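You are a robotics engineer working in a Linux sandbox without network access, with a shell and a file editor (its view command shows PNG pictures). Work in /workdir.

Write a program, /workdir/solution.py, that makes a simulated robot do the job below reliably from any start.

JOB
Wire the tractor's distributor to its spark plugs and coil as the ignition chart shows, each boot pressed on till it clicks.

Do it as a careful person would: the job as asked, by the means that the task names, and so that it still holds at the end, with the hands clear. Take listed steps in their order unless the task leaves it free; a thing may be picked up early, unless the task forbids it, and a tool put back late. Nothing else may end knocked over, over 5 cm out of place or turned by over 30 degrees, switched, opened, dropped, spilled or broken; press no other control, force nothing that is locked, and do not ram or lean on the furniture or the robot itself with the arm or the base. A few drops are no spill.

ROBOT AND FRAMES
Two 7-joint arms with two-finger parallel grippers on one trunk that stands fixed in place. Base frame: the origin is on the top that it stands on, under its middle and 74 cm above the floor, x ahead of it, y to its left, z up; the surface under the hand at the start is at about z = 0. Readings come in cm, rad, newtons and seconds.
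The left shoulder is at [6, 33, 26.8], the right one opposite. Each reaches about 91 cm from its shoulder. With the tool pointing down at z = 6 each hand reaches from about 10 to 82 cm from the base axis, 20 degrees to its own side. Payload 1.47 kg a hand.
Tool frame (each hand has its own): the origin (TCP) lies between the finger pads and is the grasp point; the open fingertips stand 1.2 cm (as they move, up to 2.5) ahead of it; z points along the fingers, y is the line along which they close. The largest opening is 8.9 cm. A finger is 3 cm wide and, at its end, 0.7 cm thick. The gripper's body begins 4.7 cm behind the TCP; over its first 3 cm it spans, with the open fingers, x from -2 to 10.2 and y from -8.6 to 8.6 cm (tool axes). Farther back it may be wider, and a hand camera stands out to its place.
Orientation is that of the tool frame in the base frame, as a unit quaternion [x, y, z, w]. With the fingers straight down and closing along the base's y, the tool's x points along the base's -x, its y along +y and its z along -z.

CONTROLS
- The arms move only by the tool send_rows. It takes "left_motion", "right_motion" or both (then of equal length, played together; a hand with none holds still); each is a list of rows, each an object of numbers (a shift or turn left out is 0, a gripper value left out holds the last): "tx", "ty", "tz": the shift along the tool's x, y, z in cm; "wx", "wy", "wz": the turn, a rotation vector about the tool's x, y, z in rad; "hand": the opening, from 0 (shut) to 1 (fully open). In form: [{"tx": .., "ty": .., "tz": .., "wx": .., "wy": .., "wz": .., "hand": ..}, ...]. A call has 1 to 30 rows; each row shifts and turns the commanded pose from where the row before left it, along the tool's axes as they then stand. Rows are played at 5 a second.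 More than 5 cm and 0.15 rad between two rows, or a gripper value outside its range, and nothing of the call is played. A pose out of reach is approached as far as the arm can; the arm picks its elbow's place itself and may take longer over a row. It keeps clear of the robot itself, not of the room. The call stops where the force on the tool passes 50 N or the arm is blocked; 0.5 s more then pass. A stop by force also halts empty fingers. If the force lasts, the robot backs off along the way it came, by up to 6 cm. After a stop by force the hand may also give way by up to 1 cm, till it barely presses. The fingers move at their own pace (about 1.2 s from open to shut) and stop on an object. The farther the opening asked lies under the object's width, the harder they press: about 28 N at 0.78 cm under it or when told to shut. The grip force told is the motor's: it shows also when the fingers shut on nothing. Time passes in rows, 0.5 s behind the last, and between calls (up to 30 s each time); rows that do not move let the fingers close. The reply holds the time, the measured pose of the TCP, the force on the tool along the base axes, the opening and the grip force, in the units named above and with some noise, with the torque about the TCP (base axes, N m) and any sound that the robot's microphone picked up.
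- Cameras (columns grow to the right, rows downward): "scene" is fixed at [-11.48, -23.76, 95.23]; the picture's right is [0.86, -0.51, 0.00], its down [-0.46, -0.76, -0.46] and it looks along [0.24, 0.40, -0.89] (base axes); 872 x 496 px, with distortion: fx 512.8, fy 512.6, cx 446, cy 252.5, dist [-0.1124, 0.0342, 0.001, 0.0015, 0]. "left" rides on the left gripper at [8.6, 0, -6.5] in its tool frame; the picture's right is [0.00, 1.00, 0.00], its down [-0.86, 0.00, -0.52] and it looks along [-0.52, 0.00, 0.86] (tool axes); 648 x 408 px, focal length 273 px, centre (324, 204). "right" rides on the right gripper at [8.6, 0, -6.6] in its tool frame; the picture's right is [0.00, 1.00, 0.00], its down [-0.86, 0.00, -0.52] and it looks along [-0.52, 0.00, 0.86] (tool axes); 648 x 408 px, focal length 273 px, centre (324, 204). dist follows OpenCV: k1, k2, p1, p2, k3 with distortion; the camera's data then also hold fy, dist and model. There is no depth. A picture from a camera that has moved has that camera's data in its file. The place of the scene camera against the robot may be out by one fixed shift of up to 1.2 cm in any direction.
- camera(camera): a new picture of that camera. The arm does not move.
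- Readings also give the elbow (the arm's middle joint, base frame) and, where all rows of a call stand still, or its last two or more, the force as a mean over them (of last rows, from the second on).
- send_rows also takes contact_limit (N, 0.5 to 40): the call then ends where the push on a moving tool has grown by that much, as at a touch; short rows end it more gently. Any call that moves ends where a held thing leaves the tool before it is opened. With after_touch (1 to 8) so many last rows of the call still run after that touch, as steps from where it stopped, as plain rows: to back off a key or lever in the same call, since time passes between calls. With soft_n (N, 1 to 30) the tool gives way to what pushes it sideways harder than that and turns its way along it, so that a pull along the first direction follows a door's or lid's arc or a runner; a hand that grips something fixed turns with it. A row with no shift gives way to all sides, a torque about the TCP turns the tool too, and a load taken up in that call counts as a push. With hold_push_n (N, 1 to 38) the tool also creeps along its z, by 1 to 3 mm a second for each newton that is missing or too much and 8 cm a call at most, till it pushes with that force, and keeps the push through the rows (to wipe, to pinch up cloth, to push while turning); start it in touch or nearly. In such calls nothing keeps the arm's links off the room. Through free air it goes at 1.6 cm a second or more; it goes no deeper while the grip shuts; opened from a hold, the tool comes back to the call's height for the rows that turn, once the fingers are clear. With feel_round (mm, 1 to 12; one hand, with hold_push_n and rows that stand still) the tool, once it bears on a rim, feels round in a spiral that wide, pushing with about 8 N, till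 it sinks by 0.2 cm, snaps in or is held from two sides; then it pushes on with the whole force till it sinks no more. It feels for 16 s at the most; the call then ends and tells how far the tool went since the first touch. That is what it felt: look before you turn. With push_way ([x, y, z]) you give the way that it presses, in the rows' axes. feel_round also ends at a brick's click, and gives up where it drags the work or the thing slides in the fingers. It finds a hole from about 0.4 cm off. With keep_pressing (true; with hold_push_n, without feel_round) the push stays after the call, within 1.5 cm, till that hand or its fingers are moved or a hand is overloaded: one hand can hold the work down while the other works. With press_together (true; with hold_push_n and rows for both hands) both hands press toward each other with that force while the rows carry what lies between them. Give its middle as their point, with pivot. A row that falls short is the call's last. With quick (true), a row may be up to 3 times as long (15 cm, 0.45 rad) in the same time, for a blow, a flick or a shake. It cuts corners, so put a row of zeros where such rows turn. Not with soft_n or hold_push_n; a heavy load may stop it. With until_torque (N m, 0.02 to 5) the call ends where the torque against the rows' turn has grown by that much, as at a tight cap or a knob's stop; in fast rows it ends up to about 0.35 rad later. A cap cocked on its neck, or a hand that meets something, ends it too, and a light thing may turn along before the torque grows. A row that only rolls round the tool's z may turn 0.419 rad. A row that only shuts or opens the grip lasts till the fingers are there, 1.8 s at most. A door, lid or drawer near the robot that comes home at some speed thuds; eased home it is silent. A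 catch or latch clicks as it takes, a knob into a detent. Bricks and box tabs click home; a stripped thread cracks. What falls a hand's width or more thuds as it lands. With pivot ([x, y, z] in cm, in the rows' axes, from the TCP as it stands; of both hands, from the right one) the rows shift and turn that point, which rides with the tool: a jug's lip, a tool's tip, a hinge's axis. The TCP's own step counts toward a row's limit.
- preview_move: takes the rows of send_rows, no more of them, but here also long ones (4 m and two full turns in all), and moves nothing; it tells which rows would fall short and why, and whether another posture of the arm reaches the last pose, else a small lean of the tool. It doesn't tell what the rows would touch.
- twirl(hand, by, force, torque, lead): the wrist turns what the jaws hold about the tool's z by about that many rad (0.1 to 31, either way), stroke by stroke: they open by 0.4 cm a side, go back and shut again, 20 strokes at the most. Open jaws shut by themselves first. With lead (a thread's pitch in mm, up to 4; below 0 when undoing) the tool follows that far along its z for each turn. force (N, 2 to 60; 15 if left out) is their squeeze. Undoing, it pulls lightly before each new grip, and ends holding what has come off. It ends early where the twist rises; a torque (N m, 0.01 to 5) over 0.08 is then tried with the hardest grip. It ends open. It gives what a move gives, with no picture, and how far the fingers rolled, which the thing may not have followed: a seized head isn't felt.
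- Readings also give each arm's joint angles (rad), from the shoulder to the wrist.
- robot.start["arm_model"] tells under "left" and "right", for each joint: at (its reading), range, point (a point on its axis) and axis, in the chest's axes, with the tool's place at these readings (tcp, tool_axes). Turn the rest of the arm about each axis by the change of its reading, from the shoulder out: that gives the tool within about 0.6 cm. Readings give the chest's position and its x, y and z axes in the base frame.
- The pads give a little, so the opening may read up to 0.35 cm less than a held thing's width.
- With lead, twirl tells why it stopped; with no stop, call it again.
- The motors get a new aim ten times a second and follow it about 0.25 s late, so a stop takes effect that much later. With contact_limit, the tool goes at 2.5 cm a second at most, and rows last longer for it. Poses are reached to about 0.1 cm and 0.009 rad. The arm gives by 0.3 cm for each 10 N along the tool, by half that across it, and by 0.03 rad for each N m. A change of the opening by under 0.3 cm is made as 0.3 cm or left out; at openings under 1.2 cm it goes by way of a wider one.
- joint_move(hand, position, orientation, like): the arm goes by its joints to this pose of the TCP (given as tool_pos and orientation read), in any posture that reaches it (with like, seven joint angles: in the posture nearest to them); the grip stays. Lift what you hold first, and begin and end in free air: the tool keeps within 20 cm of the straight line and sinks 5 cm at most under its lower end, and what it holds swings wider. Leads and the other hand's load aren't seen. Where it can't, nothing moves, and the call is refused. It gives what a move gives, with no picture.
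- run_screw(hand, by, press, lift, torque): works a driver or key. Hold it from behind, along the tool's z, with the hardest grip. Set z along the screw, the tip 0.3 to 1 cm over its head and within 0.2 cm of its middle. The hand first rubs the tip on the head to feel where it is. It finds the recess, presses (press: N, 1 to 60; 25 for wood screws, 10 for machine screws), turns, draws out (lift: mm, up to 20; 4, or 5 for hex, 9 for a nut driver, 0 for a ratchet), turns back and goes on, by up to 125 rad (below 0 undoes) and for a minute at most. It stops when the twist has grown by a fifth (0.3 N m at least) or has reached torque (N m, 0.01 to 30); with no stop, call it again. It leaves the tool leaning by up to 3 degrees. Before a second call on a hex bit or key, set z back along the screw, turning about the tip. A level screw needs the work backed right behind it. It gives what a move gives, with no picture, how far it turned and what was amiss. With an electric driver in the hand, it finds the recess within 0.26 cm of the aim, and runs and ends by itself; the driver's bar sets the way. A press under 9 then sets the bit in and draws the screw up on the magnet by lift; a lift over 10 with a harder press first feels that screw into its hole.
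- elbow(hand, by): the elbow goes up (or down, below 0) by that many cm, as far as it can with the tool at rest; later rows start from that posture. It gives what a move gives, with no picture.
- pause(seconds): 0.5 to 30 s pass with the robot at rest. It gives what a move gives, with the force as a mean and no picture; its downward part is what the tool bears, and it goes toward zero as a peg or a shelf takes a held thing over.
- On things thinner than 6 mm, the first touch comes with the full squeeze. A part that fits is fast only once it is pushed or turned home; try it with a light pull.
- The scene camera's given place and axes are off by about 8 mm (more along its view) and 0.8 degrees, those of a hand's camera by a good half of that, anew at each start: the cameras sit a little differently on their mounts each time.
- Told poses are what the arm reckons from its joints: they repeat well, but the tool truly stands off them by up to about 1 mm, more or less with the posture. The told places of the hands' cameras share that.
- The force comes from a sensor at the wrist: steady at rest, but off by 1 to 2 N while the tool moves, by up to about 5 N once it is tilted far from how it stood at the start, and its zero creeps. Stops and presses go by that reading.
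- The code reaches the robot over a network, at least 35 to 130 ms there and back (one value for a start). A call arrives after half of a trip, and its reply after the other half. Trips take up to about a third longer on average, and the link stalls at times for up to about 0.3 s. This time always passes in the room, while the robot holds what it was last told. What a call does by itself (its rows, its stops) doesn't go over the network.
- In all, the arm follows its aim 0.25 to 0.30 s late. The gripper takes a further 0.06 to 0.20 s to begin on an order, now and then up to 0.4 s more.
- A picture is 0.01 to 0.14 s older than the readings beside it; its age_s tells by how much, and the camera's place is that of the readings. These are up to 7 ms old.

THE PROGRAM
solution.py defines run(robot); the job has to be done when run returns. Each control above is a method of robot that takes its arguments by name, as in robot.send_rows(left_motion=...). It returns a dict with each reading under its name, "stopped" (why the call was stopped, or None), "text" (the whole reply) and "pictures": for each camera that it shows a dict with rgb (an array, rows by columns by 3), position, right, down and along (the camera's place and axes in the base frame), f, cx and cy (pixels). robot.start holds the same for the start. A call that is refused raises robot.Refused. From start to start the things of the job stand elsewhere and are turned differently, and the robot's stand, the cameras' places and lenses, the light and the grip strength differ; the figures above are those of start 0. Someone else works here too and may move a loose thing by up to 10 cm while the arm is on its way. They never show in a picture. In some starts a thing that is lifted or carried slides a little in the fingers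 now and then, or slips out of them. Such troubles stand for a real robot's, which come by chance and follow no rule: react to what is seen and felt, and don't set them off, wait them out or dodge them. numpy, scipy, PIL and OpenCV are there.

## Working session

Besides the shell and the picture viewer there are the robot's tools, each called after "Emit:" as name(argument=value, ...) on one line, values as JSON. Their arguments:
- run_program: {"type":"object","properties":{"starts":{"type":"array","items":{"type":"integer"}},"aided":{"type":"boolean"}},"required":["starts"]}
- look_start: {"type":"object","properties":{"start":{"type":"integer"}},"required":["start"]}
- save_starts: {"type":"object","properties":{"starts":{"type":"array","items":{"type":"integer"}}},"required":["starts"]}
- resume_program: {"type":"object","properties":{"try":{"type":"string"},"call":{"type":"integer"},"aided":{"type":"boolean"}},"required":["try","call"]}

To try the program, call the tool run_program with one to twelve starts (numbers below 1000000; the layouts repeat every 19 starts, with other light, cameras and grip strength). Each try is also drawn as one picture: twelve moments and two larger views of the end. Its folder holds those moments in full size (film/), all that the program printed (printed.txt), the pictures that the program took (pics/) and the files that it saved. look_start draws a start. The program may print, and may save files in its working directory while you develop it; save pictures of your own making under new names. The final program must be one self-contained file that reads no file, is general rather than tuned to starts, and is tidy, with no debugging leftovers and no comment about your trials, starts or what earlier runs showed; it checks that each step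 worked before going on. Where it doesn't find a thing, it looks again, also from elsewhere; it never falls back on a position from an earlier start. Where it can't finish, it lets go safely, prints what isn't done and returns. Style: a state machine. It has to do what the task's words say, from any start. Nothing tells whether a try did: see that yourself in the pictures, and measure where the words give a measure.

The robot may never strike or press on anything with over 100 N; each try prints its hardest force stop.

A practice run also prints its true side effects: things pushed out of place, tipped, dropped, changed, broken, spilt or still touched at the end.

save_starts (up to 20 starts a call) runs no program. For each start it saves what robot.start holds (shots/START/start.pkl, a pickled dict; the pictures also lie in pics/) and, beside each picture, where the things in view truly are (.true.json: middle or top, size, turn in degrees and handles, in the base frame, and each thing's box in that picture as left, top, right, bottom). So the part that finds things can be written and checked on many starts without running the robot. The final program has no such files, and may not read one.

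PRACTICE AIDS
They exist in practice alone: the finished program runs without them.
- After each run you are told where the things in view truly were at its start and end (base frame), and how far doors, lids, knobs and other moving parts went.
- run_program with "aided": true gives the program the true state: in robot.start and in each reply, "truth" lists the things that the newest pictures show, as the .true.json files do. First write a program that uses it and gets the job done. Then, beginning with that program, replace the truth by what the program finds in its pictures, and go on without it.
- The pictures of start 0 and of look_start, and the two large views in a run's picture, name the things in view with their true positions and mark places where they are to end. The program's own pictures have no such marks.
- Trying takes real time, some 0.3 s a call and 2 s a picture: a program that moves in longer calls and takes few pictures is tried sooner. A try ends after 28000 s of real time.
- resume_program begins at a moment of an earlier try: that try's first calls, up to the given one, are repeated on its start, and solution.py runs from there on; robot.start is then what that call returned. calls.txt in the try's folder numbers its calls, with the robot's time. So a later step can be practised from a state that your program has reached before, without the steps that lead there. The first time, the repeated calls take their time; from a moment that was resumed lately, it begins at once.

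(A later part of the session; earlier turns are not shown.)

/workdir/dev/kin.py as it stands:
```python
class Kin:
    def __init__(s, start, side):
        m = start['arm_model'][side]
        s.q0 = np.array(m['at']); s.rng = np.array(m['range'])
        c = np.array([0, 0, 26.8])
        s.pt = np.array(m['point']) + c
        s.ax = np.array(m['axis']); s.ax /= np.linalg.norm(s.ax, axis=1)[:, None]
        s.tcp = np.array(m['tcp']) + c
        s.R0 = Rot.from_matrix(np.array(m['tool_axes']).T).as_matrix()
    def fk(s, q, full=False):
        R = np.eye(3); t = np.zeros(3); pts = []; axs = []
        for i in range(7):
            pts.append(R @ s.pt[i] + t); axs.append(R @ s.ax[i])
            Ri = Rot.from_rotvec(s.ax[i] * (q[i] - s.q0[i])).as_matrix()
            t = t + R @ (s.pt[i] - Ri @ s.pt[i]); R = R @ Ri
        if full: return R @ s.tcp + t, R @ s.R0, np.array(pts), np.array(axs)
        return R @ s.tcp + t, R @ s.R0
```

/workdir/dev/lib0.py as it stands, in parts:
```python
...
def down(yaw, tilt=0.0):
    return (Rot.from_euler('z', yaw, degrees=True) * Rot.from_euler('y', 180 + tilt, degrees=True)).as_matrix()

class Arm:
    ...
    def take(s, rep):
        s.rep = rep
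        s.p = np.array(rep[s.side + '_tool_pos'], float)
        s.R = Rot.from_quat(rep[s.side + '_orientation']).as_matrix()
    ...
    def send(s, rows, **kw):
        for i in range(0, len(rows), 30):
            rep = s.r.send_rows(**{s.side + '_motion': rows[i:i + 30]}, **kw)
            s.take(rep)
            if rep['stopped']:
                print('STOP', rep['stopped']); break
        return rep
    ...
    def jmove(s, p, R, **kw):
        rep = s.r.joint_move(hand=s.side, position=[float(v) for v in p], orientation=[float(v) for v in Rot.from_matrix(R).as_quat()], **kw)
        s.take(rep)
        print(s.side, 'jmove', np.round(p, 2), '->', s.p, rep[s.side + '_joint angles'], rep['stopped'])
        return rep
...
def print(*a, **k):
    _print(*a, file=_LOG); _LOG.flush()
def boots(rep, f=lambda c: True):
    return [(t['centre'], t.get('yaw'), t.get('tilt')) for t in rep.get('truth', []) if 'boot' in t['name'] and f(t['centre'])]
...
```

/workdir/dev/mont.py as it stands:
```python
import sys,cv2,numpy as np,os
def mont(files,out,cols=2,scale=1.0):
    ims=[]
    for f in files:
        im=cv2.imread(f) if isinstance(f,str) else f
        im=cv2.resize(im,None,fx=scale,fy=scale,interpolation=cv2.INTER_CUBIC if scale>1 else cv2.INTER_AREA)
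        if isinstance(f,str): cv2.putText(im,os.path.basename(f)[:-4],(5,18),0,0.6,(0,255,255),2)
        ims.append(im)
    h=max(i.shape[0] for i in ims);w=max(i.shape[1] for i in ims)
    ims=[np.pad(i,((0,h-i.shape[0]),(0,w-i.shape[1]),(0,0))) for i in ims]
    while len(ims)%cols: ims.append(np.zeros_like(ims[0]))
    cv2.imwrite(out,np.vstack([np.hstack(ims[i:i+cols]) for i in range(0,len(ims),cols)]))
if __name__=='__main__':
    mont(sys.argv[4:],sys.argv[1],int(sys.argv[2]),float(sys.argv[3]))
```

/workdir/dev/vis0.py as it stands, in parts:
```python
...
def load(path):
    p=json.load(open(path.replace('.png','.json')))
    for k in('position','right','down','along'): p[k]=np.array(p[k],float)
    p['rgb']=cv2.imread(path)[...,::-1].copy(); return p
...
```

View /workdir/v/m1.png

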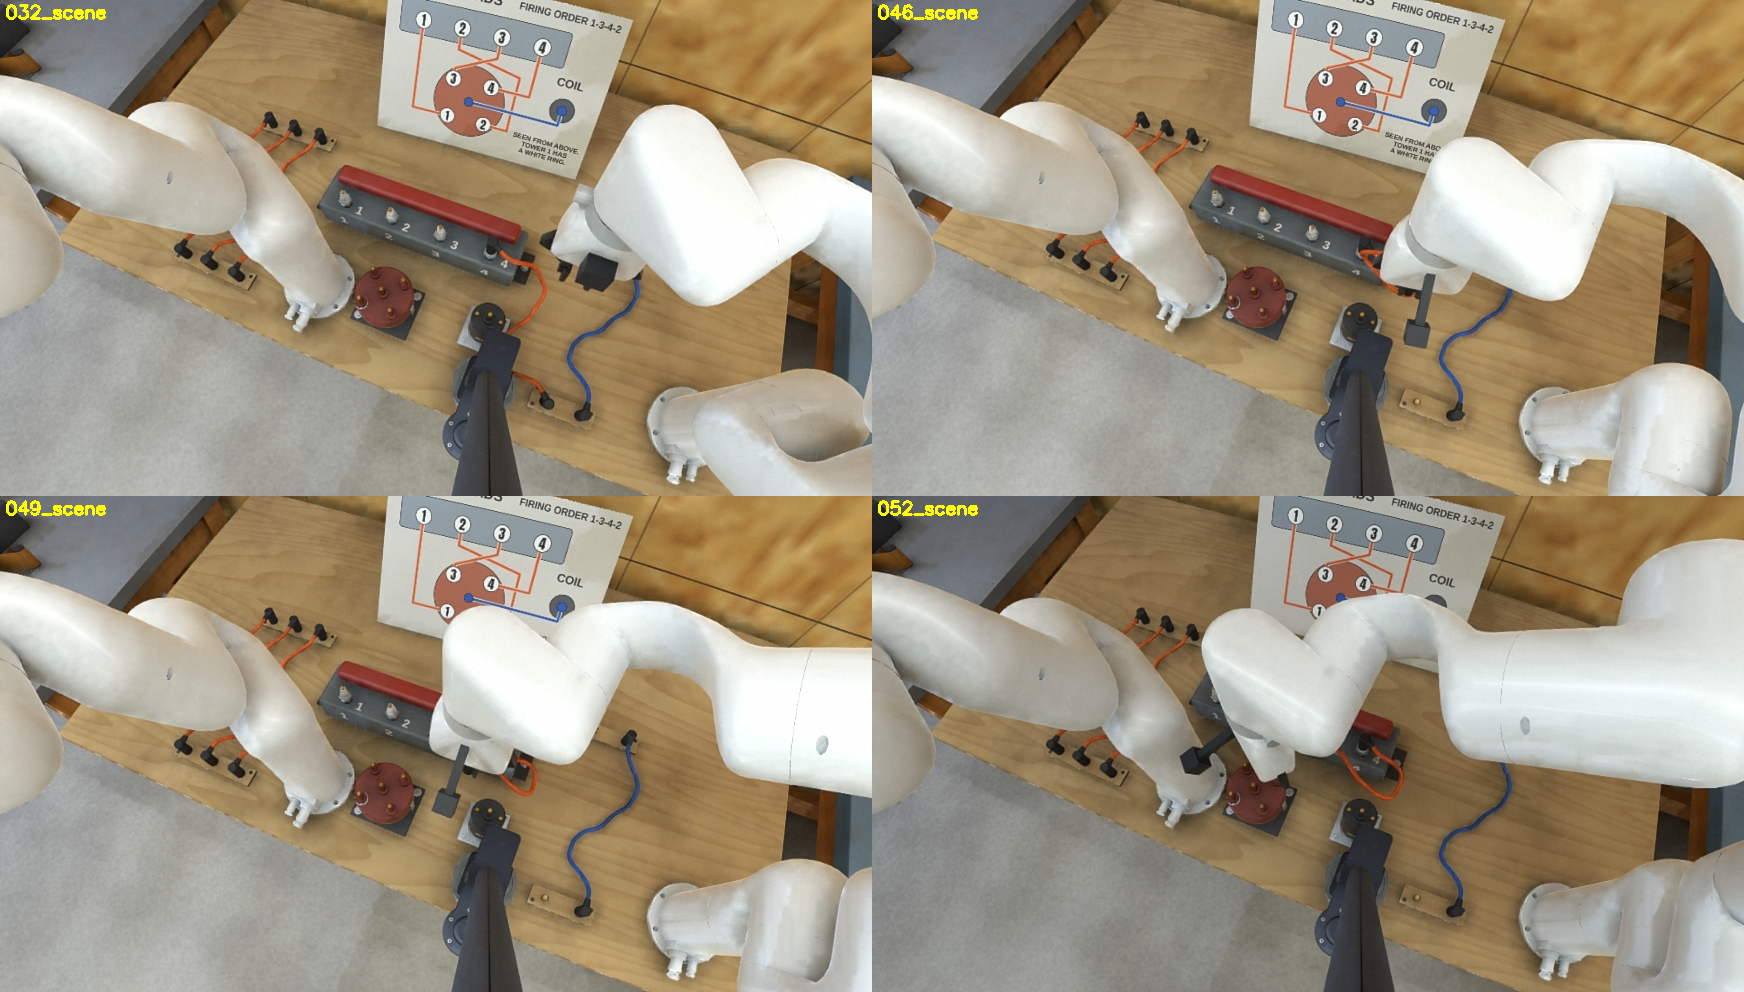

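View /workdir/v/m2.png

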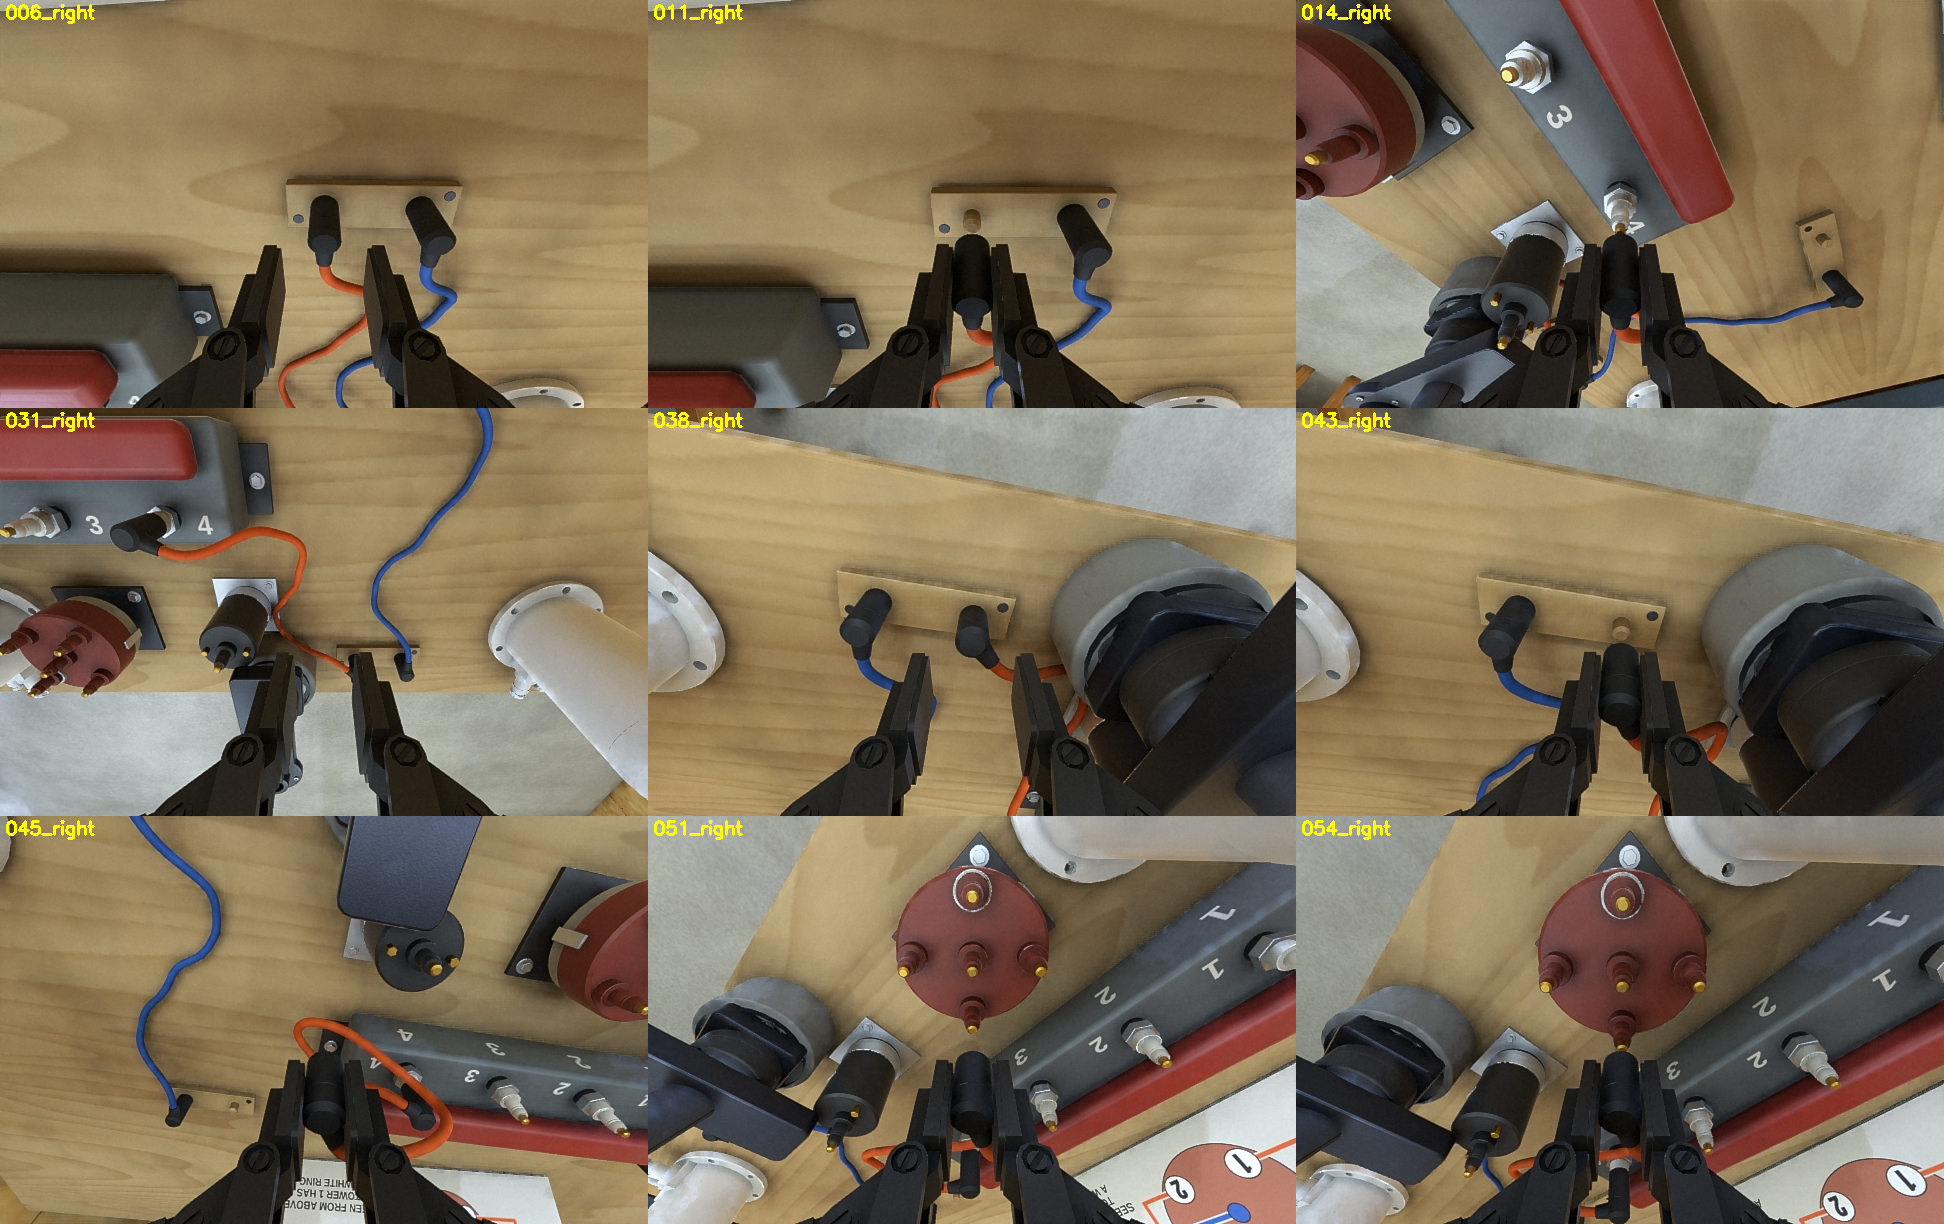

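View /workdir/start0/pics/000_scene.png

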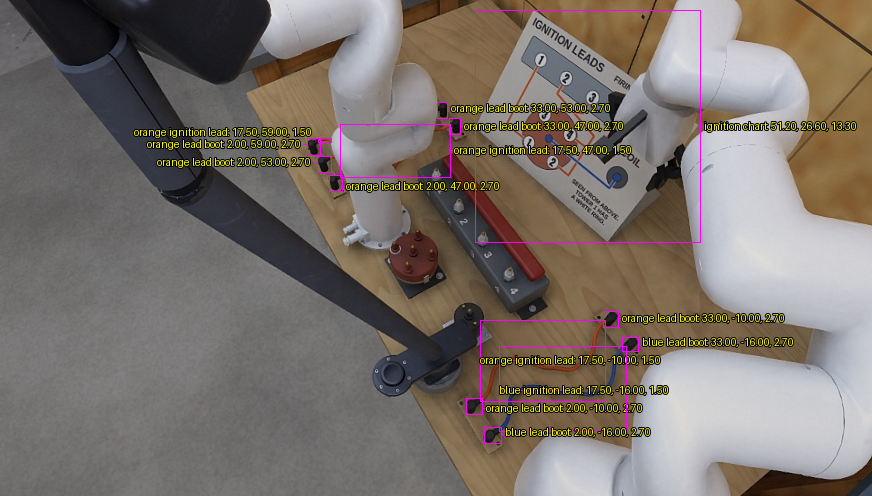

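```bash
cd /workdir; python3 - <<'E'
import json,glob,pickle,numpy as np
for s in range(19):
    T=None
    for f in glob.glob(f'shots/{s}/pics/*.true.json'):
        d=json.load(open(f)); d=d if isinstance(d,list) else d.get('things',d)
        for t in d:
            if 'chart' in t['name']: T=t
    st=pickle.load(open(f'shots/{s}/start.pkl','rb'))
    if T:
        c=np.array(T['centre'][:2]); a=np.radians(T['yaw']); u=np.array([np.cos(a),np.sin(a)]); n=np.array([np.sin(a),-np.cos(a)])
        print(s,T['centre'],T['yaw'],T['size'],'front corners',(c+n*9.65-u*21).round(1),(c+n*9.65+u*21).round(1), st['left_tool_pos'],st['right_tool_pos'])
    else: print(s,None)
print(T)
print(st['text'][:1500])
print(st['arm_model']['left'])
E
```

```text
0 [51.2, 26.6, 13.3] -80.0 [42.0, 19.3, 26.5] front corners [38.  45.6] [45.3  4.2] [6.85, 73.04, 38.13] [39.0, 3.77, 32.95]
1 [44.5, 20.2, 13.3] -96.0 [42.0, 19.3, 26.5] front corners [37.1 42.1] [32.7  0.3] [6.79, 73.02, 28.75] [38.6, 6.61, 34.41]
2 [52.4, 18.1, 13.3] -86.0 [42.0, 19.3, 26.5] front corners [41.3 38.4] [44.2 -3.5] [6.88, 73.05, 35.42] [38.73, 6.02, 28.92]
3 [49.4, 19.2, 13.3] -81.0 [42.0, 19.3, 26.5] front corners [36.6 38.4] [43.2 -3.1] [6.81, 73.01, 32.55] [46.21, 2.61, 30.59]
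4 [53.7, 10.2, 13.3] -103.0 [42.0, 19.3, 26.5] front corners [49.  32.8] [39.6 -8.1] [6.85, 73.05, 34.05] [38.79, 5.44, 29.61]
5 [39.9, 16.2, 13.3] -93.0 [42.0, 19.3, 26.5] front corners [31.4 37.7] [29.2 -4.3] [6.89, 73.03, 39.08] [38.77, 5.86, 32.95]
6 [49.8, 20.4, 13.3] -97.0 [42.0, 19.3, 26.5] front corners [42.8 42.4] [37.7  0.7] [6.86, 73.05, 33.11] [46.21, 2.23, 32.75]
7 [50.9, 32.2, 13.3] -88.0 [42.0, 19.3, 26.5] front corners [40.5 52.9] [42.  10.9] [6.88, 73.05, 34.37] [38.83, 4.82, 32.6]
8 [49.2, 10.0, 13.3] -97.0 [42.0, 19.3, 26.5] front corners [42.2 32. ] [37.1 -9.7] [36.6, 42.37, 35.64] [38.94, 4.3, 33.41]
9 [52.2, 21.7, 13.3] -106.0 [42.0, 19.3, 26.5] front corners [48.7 44.5] [37.1  4.2] [6.83, 73.05, 29.35] [38.96, 3.15, 28.1]
10 [48.6, 27.1, 13.3] -85.0 [42.0, 19.3, 26.5] front corners [37.2 47.2] [40.8  5.3] [6.84, 73.05, 29.72] [31.58, 5.38, 36.99]
11 [52.0, 21.7, 13.3] -81.0 [42.0, 19.3, 26.5] front corners [39.2 40.9] [45.8 -0.6] [6.85, 73.06, 32.38] [38.46, 7.51, 34.13]
12 [42.3, 20.2, 13.3] -93.0 [42.0, 19.3, 26.5] front corners [33.8 41.7] [31.6 -0.3] [6.85, 73.05, 35.35] [38.47, 7.35, 34.59]
13 [47.5, 19.7, 13.3] -89.0 [42.0, 19.3, 26.5] front corners [37.5 40.5] [38.2 -1.5] [6.81, 73.04, 38.25] [38.45, 7.23, 34.74]
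14 [52.9, 27.6, 13.3] -80.0 [42.0, 19.3, 26.5] front corners [39.7 46.6] [47.   5.2] [6.84, 73.05, 32.74] [38.51, 7.08, 38.38]
15 [52.5, 26.0, 13.3] -101.0 [42.0, 19.3, 26.5] front corners [47.  48.5] [39.   7.2] [6.82, 73.05, 31.78] [45.4, 8.78, 29.93]
16 [52.1, 25.0, 13.3] -103.0 [42.0, 19.3, 26.5] front corners [47.4 47.6] [38.   6.7] [6.84, 73.05, 35.81] [39.15, 0.3, 38.34]
17 [45.6, 15.6, 13.3] -106.0 [42.0, 19.3, 26.5] front corners [42.1 38.4] [30.5 -1.9] [6.87, 73.05, 32.88] [39.03, 2.85, 38.43]
18 [51.3, 18.9, 13.3] -81.0 [42.0, 19.3, 26.5] front corners [38.5 38.1] [45.1 -3.4] [6.93, 73.06, 29.16] [46.26, 1.08, 32.93]
{'name': 'ignition chart', 'centre': [51.3, 18.9, 13.3], 'size': [42.0, 19.3, 26.5], 'yaw': -81.0, 'tilt': 0, 'foot_top_z': [0.0, 26.5], 'box': [0, 293, 152, 408]}
time: 0.0
left_tool_pos: [6.93, 73.06, 29.16]
left_orientation: [0.001, 1.0, 0.0, 0.0]
left_wrist_force: [0.0, 0.0, 0.0]
left_wrist_torque: [0.0, 0.0, 0.0]
left_width: 8.89
left_gripper_force: 0.0
left_joint angles: [-1.529, -0.262, -0.016, 2.129, -0.005, 1.274, 1.595]
left_elbow: [5.81, 30.53, 56.5]
right_tool_pos: [46.26, 1.08, 32.93]
right_orientation: [0.0, 1.0, 0.0, 0.0]
right_wrist_force: [0.0, 0.0, 0.0]
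right_wrist_torque: [0.0, 0.0, 0.0]
right_width: 8.89
right_gripper_force: 0.0
right_joint angles: [0.517, 0.175, 0.209, 1.543, -0.037, 1.429, -2.414]
right_elbow: [14.29, -27.11, 54.81]
chest position: [0.0, -0.01, 26.79]
chest axes: [[1.0, 0.0, 0.0], [0.0, 1.0, 0.0], [0.0, 0.0, 1.0]]
{'at': [-1.52908, -0.26232, -0.01641, 2.13017, -0.00489, 1.27461, 1.59575], 'range': [[-3.05433, 3.05433], [-2.02458, 2.05949], [-3.05433, 3.05433], [-0.05236, 3.15905], [-3.05433, 3.05433], [-1.65806, 3.10669], [-3.05433, 3.05433]], 'point': [[6.0, 33.0, 0.0], [6.0, 33.0, 0.0], [5.68, 25.41, 28.3], [5.81, 30.48, 29.66], [6.72, 65.48, 27.05], [6.72, 65.48, 27.05], [6.92, 73.07, 17.34]], 'axis': [[0.0, 0.0, -1.0], [-0.9991, 0.0416, 0.0], [0.0108, 0.2591, -0.9658], [-0.9997, 0.0257, -0.0043], [-0.0259, -0.9558, 0.2927], [-0.9996, 0.0272, 0.0004], [0.0005, 0.0008, 1.0]], 'slides': [False, False, False, False, False, False, False], 'tcp': [6.92, 73.06, 2.36], 'tool_axes': [[-1.0, 0.0023, 0.0005], [0.0023, 1.0, -0.0008], [-0.0005, -0.0008, -1.0]]}
```

```bash
cd /workdir; cat > dev/prim1.py <<'E'
TERM = dict(T1=(4.38, 22.62, 7.7), T3=(9.62, 22.62, 7.7), T4=(9.62, 17.38, 7.7), T2=(4.38, 17.38, 7.7), TC=(7, 20, 7.7), CO=(9, 3, 9.2),
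            P1=(20.2, 33.5, 8), P2=(20.2, 24.5, 8), P3=(20.2, 15.5, 8), P4=(20.2, 6.5, 8))
def tcp_for(m, psi, tilt):
    R = down(psi, tilt)
    return np.array(m, float) + [0, 0, 2.6] - R[:, 2] * 1.2, R
class Short(Exception): pass
class Hand(Arm):
    psi = 0.0; tilt = 0.0
    def __init__(s, robot, side):
        super().__init__(robot, side); s.cp, s.cR = s.p, s.R; s.K = Kin(robot.start, side)
    def sync(s): s.cp, s.cR = s.p, s.R
    def jm(s, m, psi, tilt, **kw):
        s.jmove(*tcp_for(m, psi, tilt), **kw); s.psi, s.tilt = psi, tilt; s.sync()
    def path(s, way, step=3.0, hand=None, fine=False, **kw):
        rows = []; p0, R0 = s.cp, s.cR
        for m, psi, tilt in way:
            p1, _ = tcp_for(m, psi, tilt); pa = p0
            n = max(1, math.ceil(np.linalg.norm(p1 - pa) / step), math.ceil(math.hypot(psi - s.psi, tilt - s.tilt) / 7.5))
            for i in range(1, n + 1):
                f = i / n
                p, R = pa + (p1 - pa) * f, down(s.psi + (psi - s.psi) * f, s.tilt + (tilt - s.tilt) * f)
                rows += s.rows(p, R, n=1, p0=p0, R0=R0); p0, R0 = p, R
            s.psi, s.tilt = psi, tilt
        if hand is not None: rows[0]['hand'] = hand
        rep = s.send(rows, **kw); s.cp, s.cR = p0, R0
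        e = np.linalg.norm(s.p - p0), Rot.from_matrix(s.R.T @ R0).magnitude()
        print(s.side, 'path', np.round(way[-1][0], 1), way[-1][1:], 'err %.2f %.3f' % e, 'SHORT' if e[0] > 0.4 or e[1] > 0.04 else '', np.round(rep[s.side + '_joint angles'], 2).tolist(), rep[s.side + '_wrist_force'], rep[s.side + '_width'], rep.get('heard', ''))
        if e[0] > 1.2 or e[1] > 0.15: raise Short()
        if fine and e[0] > 0.15:
            s.send(s.rows(p0, R0)); print('  fine', np.round(s.p - p0, 2))
        return True
    def shift(s, d, **kw):
        t = s.cR.T @ np.array(d, float); s.cp = s.cp + d
        return s.send([dict(tx=float(t[0]), ty=float(t[1]), tz=float(t[2]))], **kw)
    def pick(s, xy, psi, tilt, z=0.8):
        m = np.array([*xy, z])
        s.path([(m + [0, 0, 4], psi, tilt)], hand=0.42, fine=True); rep = s.r.camera(camera=s.side)
        print('  before', [b for b in boots(rep) if math.dist(b[0][:2], xy) < 3])
        s.path([(m, psi, tilt)], step=1.5)
        rep = s.send([dict(hand=0.0)]); st(s, rep, 'shut')
        s.path([(m + [0, 0, 3], psi, tilt)], step=1.0); s.inhand()
    def inhand(s):
        rep = s.r.camera(camera=s.side); s.take(rep)
        c = s.p + s.R[:, 2] * 1.2
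        b = min(boots(rep), key=lambda b: math.dist(b[0], c), default=None)
        if b: print('  inhand', (down(s.psi, 0).T @ (b[0] - c)).round(2), 'yaw', round((b[1] - s.psi + 90) % 360 - 90), 'tilt', b[2], rep[s.side + '_width'])
        else: print('  inhand none')
    def place(s, name, psi, tilt):
        m = np.array(TERM[name])
        s.path([(m + [0, 0, 3.4], psi, tilt)], fine=True); s.inhand()
        s.path([(m + [0, 0, 1.2], psi, tilt)], step=0.6)
        log = []
        for i in range(14):
            rep = s.shift([0, 0, -0.3]); log.append((round(s.p[2] + s.R[2, 2] * 1.2 - 2.6 - m[2], 2), rep[s.side + '_wrist_force'][2], rep.get('heard', '')))
            if rep.get('heard') or rep[s.side + '_wrist_force'][2] > 38 or rep['stopped']: break
        print('  PUSH', name, 'OK' if rep.get('heard') == 'snap' else 'FAILED', [(float(a), b, c) for a, b, c in log])
        rep = s.shift([0, 0, 0.7])
        rep = s.send([dict(hand=0.3)])
        s.path([(m + [0, 0, 4.5], psi, tilt)], step=1.5)
    def show(s, tag, scene=True):
        rep = s.r.camera(camera=s.side); b = boots(rep)
        if scene: b += [x for x in boots(s.r.camera(camera='scene')) if x not in b]
        print('##', tag, [b for b in b if b[2] != 0 or abs(b[1]) % 180 > 0.5 or b[0][2] > 3])
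def run(robot):
    try: run2(robot)
    except Short: print('short')
E
cat > dev/e9.py <<'E'
def run2(robot):
    L, R = Hand(robot, 'left'), Hand(robot, 'right')
    R.path([((30, -10, 34), -30, 0)], hand=0.42)
    R.path([((28, -5, 38), -60, 0)])
    R.path([((24, 0, 38), -90, 20)])
    L.path([((5, 66, 22), -90, 0), ((1.5, 59, 10), -180, 0)], hand=0.42)
    L.pick((1.5, 59), -180, 0); R.show('D0', False)
    L.path([((6, 58, 12), -170, 0), ((18, 50, 13), -150, 0), ((20.2, 33.5, 13), -115, 0)]); R.show('D1')
    L.place('P1', -115, 0)
    L.path([((30, 48, 16), -130, 0)]); L.show('D2');
    L.path([((33.5, 59, 10), -130, -25)]); L.show('D3', False)
    L.pick((33.5, 59), -130, -25)
    L.path([((30, 52, 14), -150, -25), ((22, 40, 16), -220, -25)]); R.show('D4')
    L.path([((18, 26, 16), -280, -25)]); R.show('D5')
    L.path([((4.38, 22.62, 13), -320, -25)]); R.show('D6')
    L.place('T1', -320, -25)
    L.path([((14, 20, 20), -300, -10), ((28, 30, 22), -240, 0), ((25, 52, 22), -180, 0)]); R.show('D7')
E
cat dev/lib0.py dev/kin.py dev/prim1.py dev/e9.py > solution.py
```

```text
(no output)
```

Emit:
run_program(starts=[2], aided=true)

```text
start 2: the program crashed; ended at 16 s after 10 calls; force stops 0; side effects: ht lead a is still touched; picture: runs/011_start2/film.png
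truly, at the start (base frame, cm): orange ignition lead middle [17.5, 59.0, 1.5]; orange lead boot middle [2.0, 59.0, 2.7], turned 0.0 degrees; orange lead boot middle [33.0, 59.0, 2.7], turned 180.0 degrees; orange ignition lead middle [17.5, 53.0, 1.5]; orange lead boot middle [2.0, 53.0, 2.7], turned 0.0 degrees; orange lead boot middle [33.0, 53.0, 2.7], turned 180.0 degrees; orange ignition lead middle [17.5, 47.0, 1.5]; orange lead boot middle [2.0, 47.0, 2.7], turned 0.0 degrees; orange lead boot middle [33.0, 47.0, 2.7], turned 180.0 degrees; orange ignition lead middle [17.5, -10.0, 1.5]; orange lead boot middle [2.0, -10.0, 2.7], turned 0.0 degrees; orange lead boot middle [33.0, -10.0, 2.7], turned -180.0 degrees; blue ignition lead middle [17.5, -16.0, 1.5]; blue lead boot middle [2.0, -16.0, 2.7], turned 0.0 degrees; blue lead boot middle [33.0, -16.0, 2.7], turned -180.0 degrees; ignition chart middle [52.4, 18.1, 13.3], turned -86.0 degrees
truly, at the end (base frame, cm): orange ignition lead middle [17.3, 58.9, 2.7]; orange lead boot middle [2.0, 58.9, 5.7], turned 0.0 degrees; orange ignition lead middle [17.5, 53.0, 1.5]; orange lead boot middle [2.0, 53.0, 2.7], turned 0.0 degrees; orange lead boot middle [33.0, 53.0, 2.7], turned 180.0 degrees; orange ignition lead middle [17.5, 47.0, 1.5]; orange lead boot middle [2.0, 47.0, 2.7], turned 0.0 degrees; orange ignition lead middle [17.5, -10.0, 1.5]; orange lead boot middle [2.0, -10.0, 2.7], turned 0.0 degrees; orange lead boot middle [33.0, -10.0, 2.7], turned -180.0 degrees; blue ignition lead middle [17.5, -16.0, 1.5]; blue lead boot middle [2.0, -16.0, 2.7], turned 0.0 degrees; blue lead boot middle [33.0, -16.0, 2.7], turned -180.0 degrees
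Traceback (most recent call last):
  File "solution.py", line 143, in run
    try: run2(robot)
         ~~~~^^^^^^^
  File "solution.py", line 151, in run2
    L.pick((1.5, 59), -180, 0); R.show('D0', False)
    ~~~~~~^^^^^^^^^^^^^^^^^^^^
  File "solution.py", line 119, in pick
    s.path([(m + [0, 0, 3], psi, tilt)], step=1.0); s.inhand()
                                                    ~~~~~~~~^^
  File "solution.py", line 121, in inhand
    rep = s.r.camera(camera=s.side); s.take(rep)
                                     ~~~~~~^^^^^
  File "solution.py", line 14, in take
    s.p = np.array(rep[s.side + '_tool_pos'], float)
                   ~~~^^^^^^^^^^^^^^^^^^^^^^
KeyError: 'left_tool_pos'
```

```bash
cd /workdir; sed -i 's/rep = s.r.camera(camera=s.side); s.take(rep)/rep = s.r.camera(camera=s.side)/; s/, b\[2\], rep\[s.side + ._width.\])/, b[2])/' dev/prim1.py; cat dev/lib0.py dev/kin.py dev/prim1.py dev/e9.py > solution.py
```

```text
(no output)
```

Emit:
run_program(starts=[2], aided=true)

```text
start 2: the program ran to its end; ended at 68 s after 62 calls; force stops 0; side effects: none; picture: runs/012_start2/film.png
truly, at the start (base frame, cm): orange ignition lead middle [17.5, 59.0, 1.5]; orange lead boot middle [2.0, 59.0, 2.7], turned 0.0 degrees; orange lead boot middle [33.0, 59.0, 2.7], turned 180.0 degrees; orange ignition lead middle [17.5, 53.0, 1.5]; orange lead boot middle [2.0, 53.0, 2.7], turned 0.0 degrees; orange lead boot middle [33.0, 53.0, 2.7], turned 180.0 degrees; orange ignition lead middle [17.5, 47.0, 1.5]; orange lead boot middle [2.0, 47.0, 2.7], turned 0.0 degrees; orange lead boot middle [33.0, 47.0, 2.7], turned 180.0 degrees; orange ignition lead middle [17.5, -10.0, 1.5]; orange lead boot middle [2.0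, -10.0, 2.7], turned 0.0 degrees; orange lead boot middle [33.0, -10.0, 2.7], turned -180.0 degrees; blue ignition lead middle [17.5, -16.0, 1.5]; blue lead boot middle [2.0, -16.0, 2.7], turned 0.0 degrees; blue lead boot middle [33.0, -16.0, 2.7], turned -180.0 degrees; ignition chart middle [52.4, 18.1, 13.3], turned -86.0 degrees
truly, at the end (base frame, cm): orange ignition lead middle [18.8, 28.5, 10.9]; orange lead boot middle [20.4, 33.9, 9.9], turned 65.0 degrees; orange lead boot middle [4.6, 22.8, 10.2], turned 39.0 degrees; orange ignition lead middle [17.5, 53.0, 1.5]; orange lead boot middle [2.0, 53.0, 2.7], turned 0.0 degrees; orange lead boot middle [33.0, 53.0, 2.7], turned 180.0 degrees; orange ignition lead middle [17.5, 47.0, 1.5]; orange lead boot middle [2.0, 47.0, 2.7], turned 0.0 degrees; orange lead boot middle [33.0, 47.0, 2.7], turned 180.0 degrees; orange ignition lead middle [17.5, -10.0, 1.5]; orange lead boot middle [2.0, -10.0, 2.7], turned 0.0 degrees; orange lead boot middle [33.0, -10.0, 2.7], turned -180.0 degrees; blue ignition lead middle [17.5, -16.0, 1.5]; blue lead boot middle [2.0, -16.0, 2.7], turned 0.0 degrees; blue lead boot middle [33.0, -16.0, 2.7], turned -180.0 degrees
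```

```bash
cd /workdir; D=$(ls -d runs/* | tail -1); cat $D/log.txt; ls $D/pics/*.png | xargs -n1 basename | tr '\n' ' '
```

```text
right path [ 30 -10  34] (-30, 0) err 0.07 0.004  [0.68, -0.48, 0.06, 2.07, 0.03, 1.55, -1.89] [-0.2, -0.3, 0.0] 3.76 
right path [28 -5 38] (-60, 0) err 0.05 0.002  [0.6, -0.38, 0.22, 1.86, 0.08, 1.66, -1.27] [-0.2, -0.6, -0.1] 3.76 
right path [24  0 38] (-90, 20) err 0.07 0.004  [0.56, -0.59, 0.26, 2.1, 0.39, 1.37, -0.81] [-0.4, -0.5, -0.1] 3.76 
left path [ 1.5 59.  10. ] (-180, 0) err 0.06 0.003  [-1.1, -0.76, -0.66, 2.84, -0.52, 1.02, -1.32] [0.1, 0.0, 0.0] 3.76 
left path [ 1.5 59.   4.8] (-180, 0) err 0.08 0.004  [-1.09, -0.6, -0.77, 2.91, -0.59, 0.78, -1.32] [0.4, -0.4, 0.1] 3.76 
  before [([2.0, 59.0, 2.7], 0.0, 0)]
left path [ 1.5 59.   0.8] (-180, 0) err 0.10 0.004  [-1.03, -0.41, -0.87, 2.94, -0.61, 0.56, -1.32] [0.0, -0.2, 0.2] 3.76 
shut 14.7 [1.5, 59.0, 4.69] F [0.0, -0.2, 0.3] w 1.76   
left path [ 1.5 59.   3.8] (-180, 0) err 0.12 0.003  [-1.08, -0.56, -0.8, 2.92, -0.6, 0.73, -1.32] [0.3, -0.2, -0.3] 1.76 
  inhand [ 0.49 -0.05  0.86] yaw 180 tilt 0
## D0 [([1.9, 59.0, 5.6], 0.0, 0)]
left path [20.2 33.5 13. ] (-115, 0) err 0.05 0.005  [-0.64, -1.55, 0.48, 3.03, 0.48, 1.65, 0.55] [0.1, 0.1, -0.4] 1.76 
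## D1 [([20.4, 34.0, 14.8], 64.0, 1)]
left path [20.2 33.5 11.4] (-115, 0) err 0.12 0.006  [-0.6, -1.58, 0.51, 3.08, 0.51, 1.63, 0.56] [0.0, -0.3, -0.2] 1.76 
  inhand [0.47 0.04 0.86] yaw 180 tilt 0
left path [20.2 33.5  9.2] (-115, 0) err 0.10 0.008  [0.38, -1.54, -0.47, 3.16, -0.47, 1.52, 1.52] [-0.7, -0.2, 1.6] 1.76 
  PUSH P1 OK [(1.23, 5.2, ''), (1.11, 10.7, ''), (0.67, 9.0, ''), (0.62, 15.4, ''), (0.55, 22.7, ''), (0.06, 18.6, 'snap')]
left path [20.2 33.5 12.5] (-115, 0) err 0.06 0.006  [0.81, -1.71, -0.62, 3.02, -0.64, 1.81, 1.88] [0.0, -0.2, 0.0] 2.68 
left path [30 48 16] (-130, 0) err 0.11 0.005  [0.95, -1.58, -0.95, 2.56, -1.03, 1.91, 1.33] [0.0, 0.0, 0.2] 2.68 
## D2 [([20.4, 34.0, 9.9], 65.0, 0), ([33.3, 58.9, 2.9], -130.0, 12)]
left path [33.5 59.  10. ] (-130, -25) err 0.05 0.003  [1.19, -1.54, -1.31, 1.96, -1.06, 2.05, 1.03] [-0.3, -1.1, 0.2] 2.68 
## D3 [([20.4, 34.0, 9.9], 65.0, 0), ([33.3, 58.9, 2.9], -130.0, 12)]
left path [33.5 59.   4.8] (-130, -25) err 0.09 0.001  [1.16, -1.6, -1.41, 2.0, -1.16, 1.98, 1.01] [-0.4, -1.1, 0.0] 3.76 
  before [([33.3, 58.9, 2.9], -130.0, 12)]
left path [33.5 59.   0.8] (-130, -25) err 0.07 0.004  [1.15, -1.65, -1.48, 2.02, -1.24, 1.94, 0.99] [-0.3, -1.1, 0.2] 3.76 
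shut 40.0 [33.78, 59.42, 4.47] F [-0.4, -1.6, 0.5] w 1.76   
left path [33.5 59.   3.8] (-130, -25) err 0.13 0.002  [1.16, -1.6, -1.43, 2.01, -1.17, 1.96, 1.0] [-0.2, -0.7, -0.2] 1.76 
  inhand [-0.25  0.02  0.55] yaw -1 tilt 10
left path [22 40 16] (-220, -25) err 0.09 0.004  [1.44, -1.59, -0.88, 2.63, -0.77, 2.31, 0.43] [1.3, 0.3, -0.2] 1.76 
## D4 [([20.4, 34.0, 9.9], 65.0, 0), ([21.8, 40.2, 18.1], 140.0, 10), ([21.8, 40.2, 18.1], 139.0, 10)]
left path [18 26 16] (-280, -25) err 0.07 0.004  [2.13, -1.4, -0.72, 2.77, -0.65, 2.11, 0.16] [0.7, 1.0, 0.0] 1.76 
## D5 [([20.4, 34.0, 9.9], 65.0, 0), ([18.0, 26.2, 18.1], 80.0, 10), ([18.0, 26.3, 18.1], 80.0, 10)]
left path [ 4.4 22.6 13. ] (-320, -25) err 0.08 0.003  [2.68, -1.12, -0.52, 2.9, -0.43, 1.77, 0.12] [0.5, 1.1, -0.2] 1.76 
## D6 [([20.4, 33.9, 9.9], 65.0, 0), ([4.5, 22.8, 15.1], 40.0, 10)]
left path [ 4.4 22.6 11.1] (-320, -25) err 0.06 0.003  [2.66, -1.1, -0.55, 2.95, -0.46, 1.7, 0.11] [0.3, 1.0, 0.0] 1.76 
  inhand [-0.24 -0.03  0.51] yaw 0 tilt 10
left path [ 4.4 22.6  8.9] (-320, -25) err 0.04 0.005  [2.65, -1.08, -0.6, 3.0, -0.51, 1.63, 0.12] [-0.2, -0.2, 0.5] 1.76 
  PUSH T1 FAILED [(1.04, 4.3, ''), (0.96, 8.1, ''), (0.61, 10.2, ''), (0.58, 19.1, ''), (0.56, 26.2, ''), (0.5, 35.5, ''), (0.27, 39.1, '')]
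left path [ 4.4 22.6 12.2] (-320, -25) err 0.07 0.007  [2.67, -1.13, -0.53, 2.92, -0.44, 1.74, 0.12] [-0.1, 0.9, -0.2] 2.64 
left path [25 52 22] (-180, 0) err 0.10 0.004  [1.05, -1.76, -0.7, 2.42, -0.96, 2.26, 0.47] [0.0, -0.1, 0.0] 2.64 
## D7 [([4.6, 22.8, 10.2], 39.0, 8), ([20.4, 33.9, 9.9], 65.0, 0)]
000_left.png 000_right.png 000_scene.png 008_left.png 013_left.png 014_right.png 016_right.png 017_scene.png 019_left.png 033_left.png 034_scene.png 036_left.png 038_left.png 043_left.png 046_right.png 047_scene.png 049_right.png 050_scene.png 052_right.png 053_scene.png 055_left.png 071_right.png 072_scene.png 
```

```bash
cd /workdir; P=runs/012_start2/pics; python3 dev/mont.py v/m1.png 3 1.0 $P/016_right.png $P/038_left.png $P/043_left.png $P/046_right.png $P/049_right.png $P/052_right.png $P/055_left.png $P/071_right.png $P/033_left.png
```

```text
(no output)
```

View /workdir/v/m1.png

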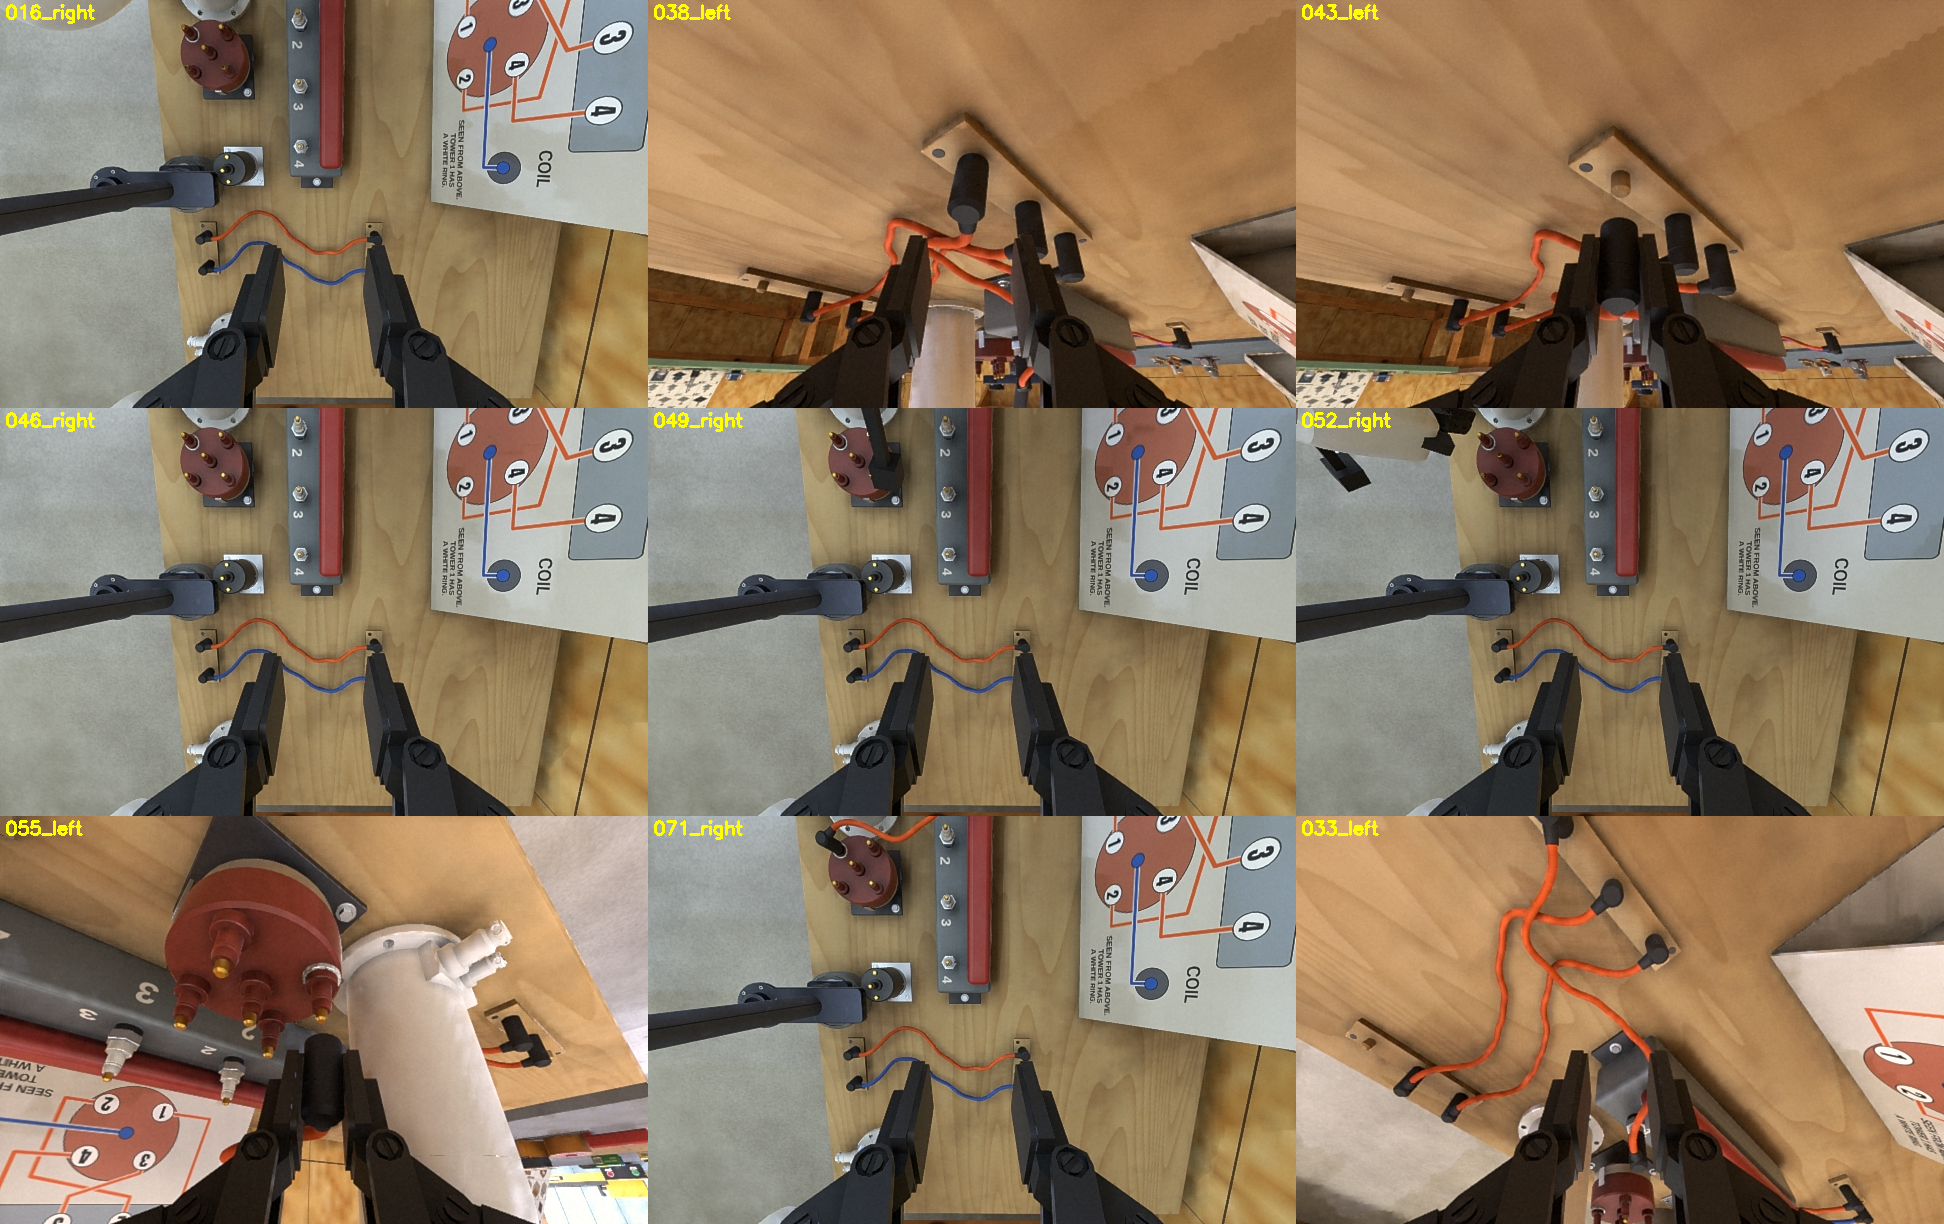

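```bash
cd /workdir; cat >> dev/prim1.py <<'E'
def pick2(H, xy, psi_hint, toward, rel, dpsi=0):
    """pick a disturbed parked boot using the truth; returns psi"""
    b = min(boots(H.r.camera(camera=H.side)), key=lambda b: math.dist(b[0][:2], xy)); print('  parked', b)
    if math.dist(b[0][:2], xy) > 3: raise Short()
    o = np.array([math.cos(math.radians(b[1])), math.sin(math.radians(b[1])), 0]); t = math.radians(b[2])
    psi = b[1] + (180 if toward else 0) + dpsi; psi += 360 * round((psi_hint - psi) / 360)
    axis = np.array([0, 0, math.cos(t)]) - o * math.sin(t); out = o * math.cos(t) + [0, 0, math.sin(t)]
    g = np.array(b[0]) - 0.5 * out + 0.75 * axis - [0, 0, 2.6]
    tilt = rel + (b[2] if toward else -b[2])
    H.path([(g + [0, 0, 6], psi, tilt)], hand=0.42)
    H.path([(g + [0, 0, 4], psi, tilt)], fine=True); H.path([(g, psi, tilt)], step=1.5)
    rep = H.send([dict(hand=0.0)]); st(H, rep, 'shut')
    H.path([(g + [0, 0, 2.5], psi, tilt)], step=1.0); H.path([(g + [0, 0, 5], psi, rel)]); H.inhand()
    return psi
def park(H):
    q = [-2.7, 0.4, 0, 1.5, 0, 1.24, 0] if H.side == 'left' else [-1.0, -0.3, 0, 2.0, 0, 1.4, 0]
    H.jmove(*H.K.fk(q), like=q); H.sync()
def planar(H, m, psi, tilt):
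    p, R = tcp_for(m, psi, tilt); w = p - R[:, 2] * 15
    az = math.atan2(w[1] - (33 if H.side == 'left' else -33), w[0] - 6)
    q7 = (math.radians(psi) - az) % (2 * math.pi) - math.pi
    H.jm(m, psi, tilt, like=[-az, -0.4, 0, 2.4, 0, 1.1, q7])
E
cat > dev/e10.py <<'E'
def run2(robot):
    L, R = Hand(robot, 'left'), Hand(robot, 'right')
    R.path([((30, -10, 34), -30, 0)], hand=0.42)
    R.path([((28, -5, 36), -60, 0)])
    R.path([((22, 2, 38), -90, 0)])
    R.path([((22, 2, 38), -270, 0)])
    L.path([((5, 66, 22), -90, 0), ((1.5, 55, 16), -180, 25)], hand=0.42)
    L.path([((1.5, 47, 10), -180, 25)])
    L.pick((1.5, 47), -180, 25)
    L.path([((5, 48, 11), -180, 25), ((16, 50, 13), -170, 10), ((27, 42, 13), -150, 10), ((27, 28, 13), -120, 15)]); R.show('B1')
    L.path([((20.2, 15.5, 12), -115, 25)]); R.show('B1')
    L.place('P3', -115, 25)
    L.path([((27, 28, 18), -120, 15), ((30, 40, 16), -120, 0), ((33.5, 47, 14), -120, -10)]); L.show('B2'); R.show('B2', False)
    psi = pick2(L, (33.5, 47), -120, False, -25)
    L.path([((31, 40, 14), -150, -25), ((28, 25, 17), -220, -25)]); R.show('B4')
    L.path([((18, 18, 17), -270, -25)]); R.show('B5')
    L.path([((9.62, 22.62, 13), -300, -25)]); R.show('B6')
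    L.place('T3', -300, -25)
    L.path([((16, 20, 22), -280, -10), ((28, 30, 24), -240, 0), ((25, 56, 24), -180, 0)]); R.path([((18, 14, 26), -270, 0)]); R.show('B7')
E
cat dev/lib0.py dev/kin.py dev/prim1.py dev/e10.py > solution.py
```

```text
(no output)
```

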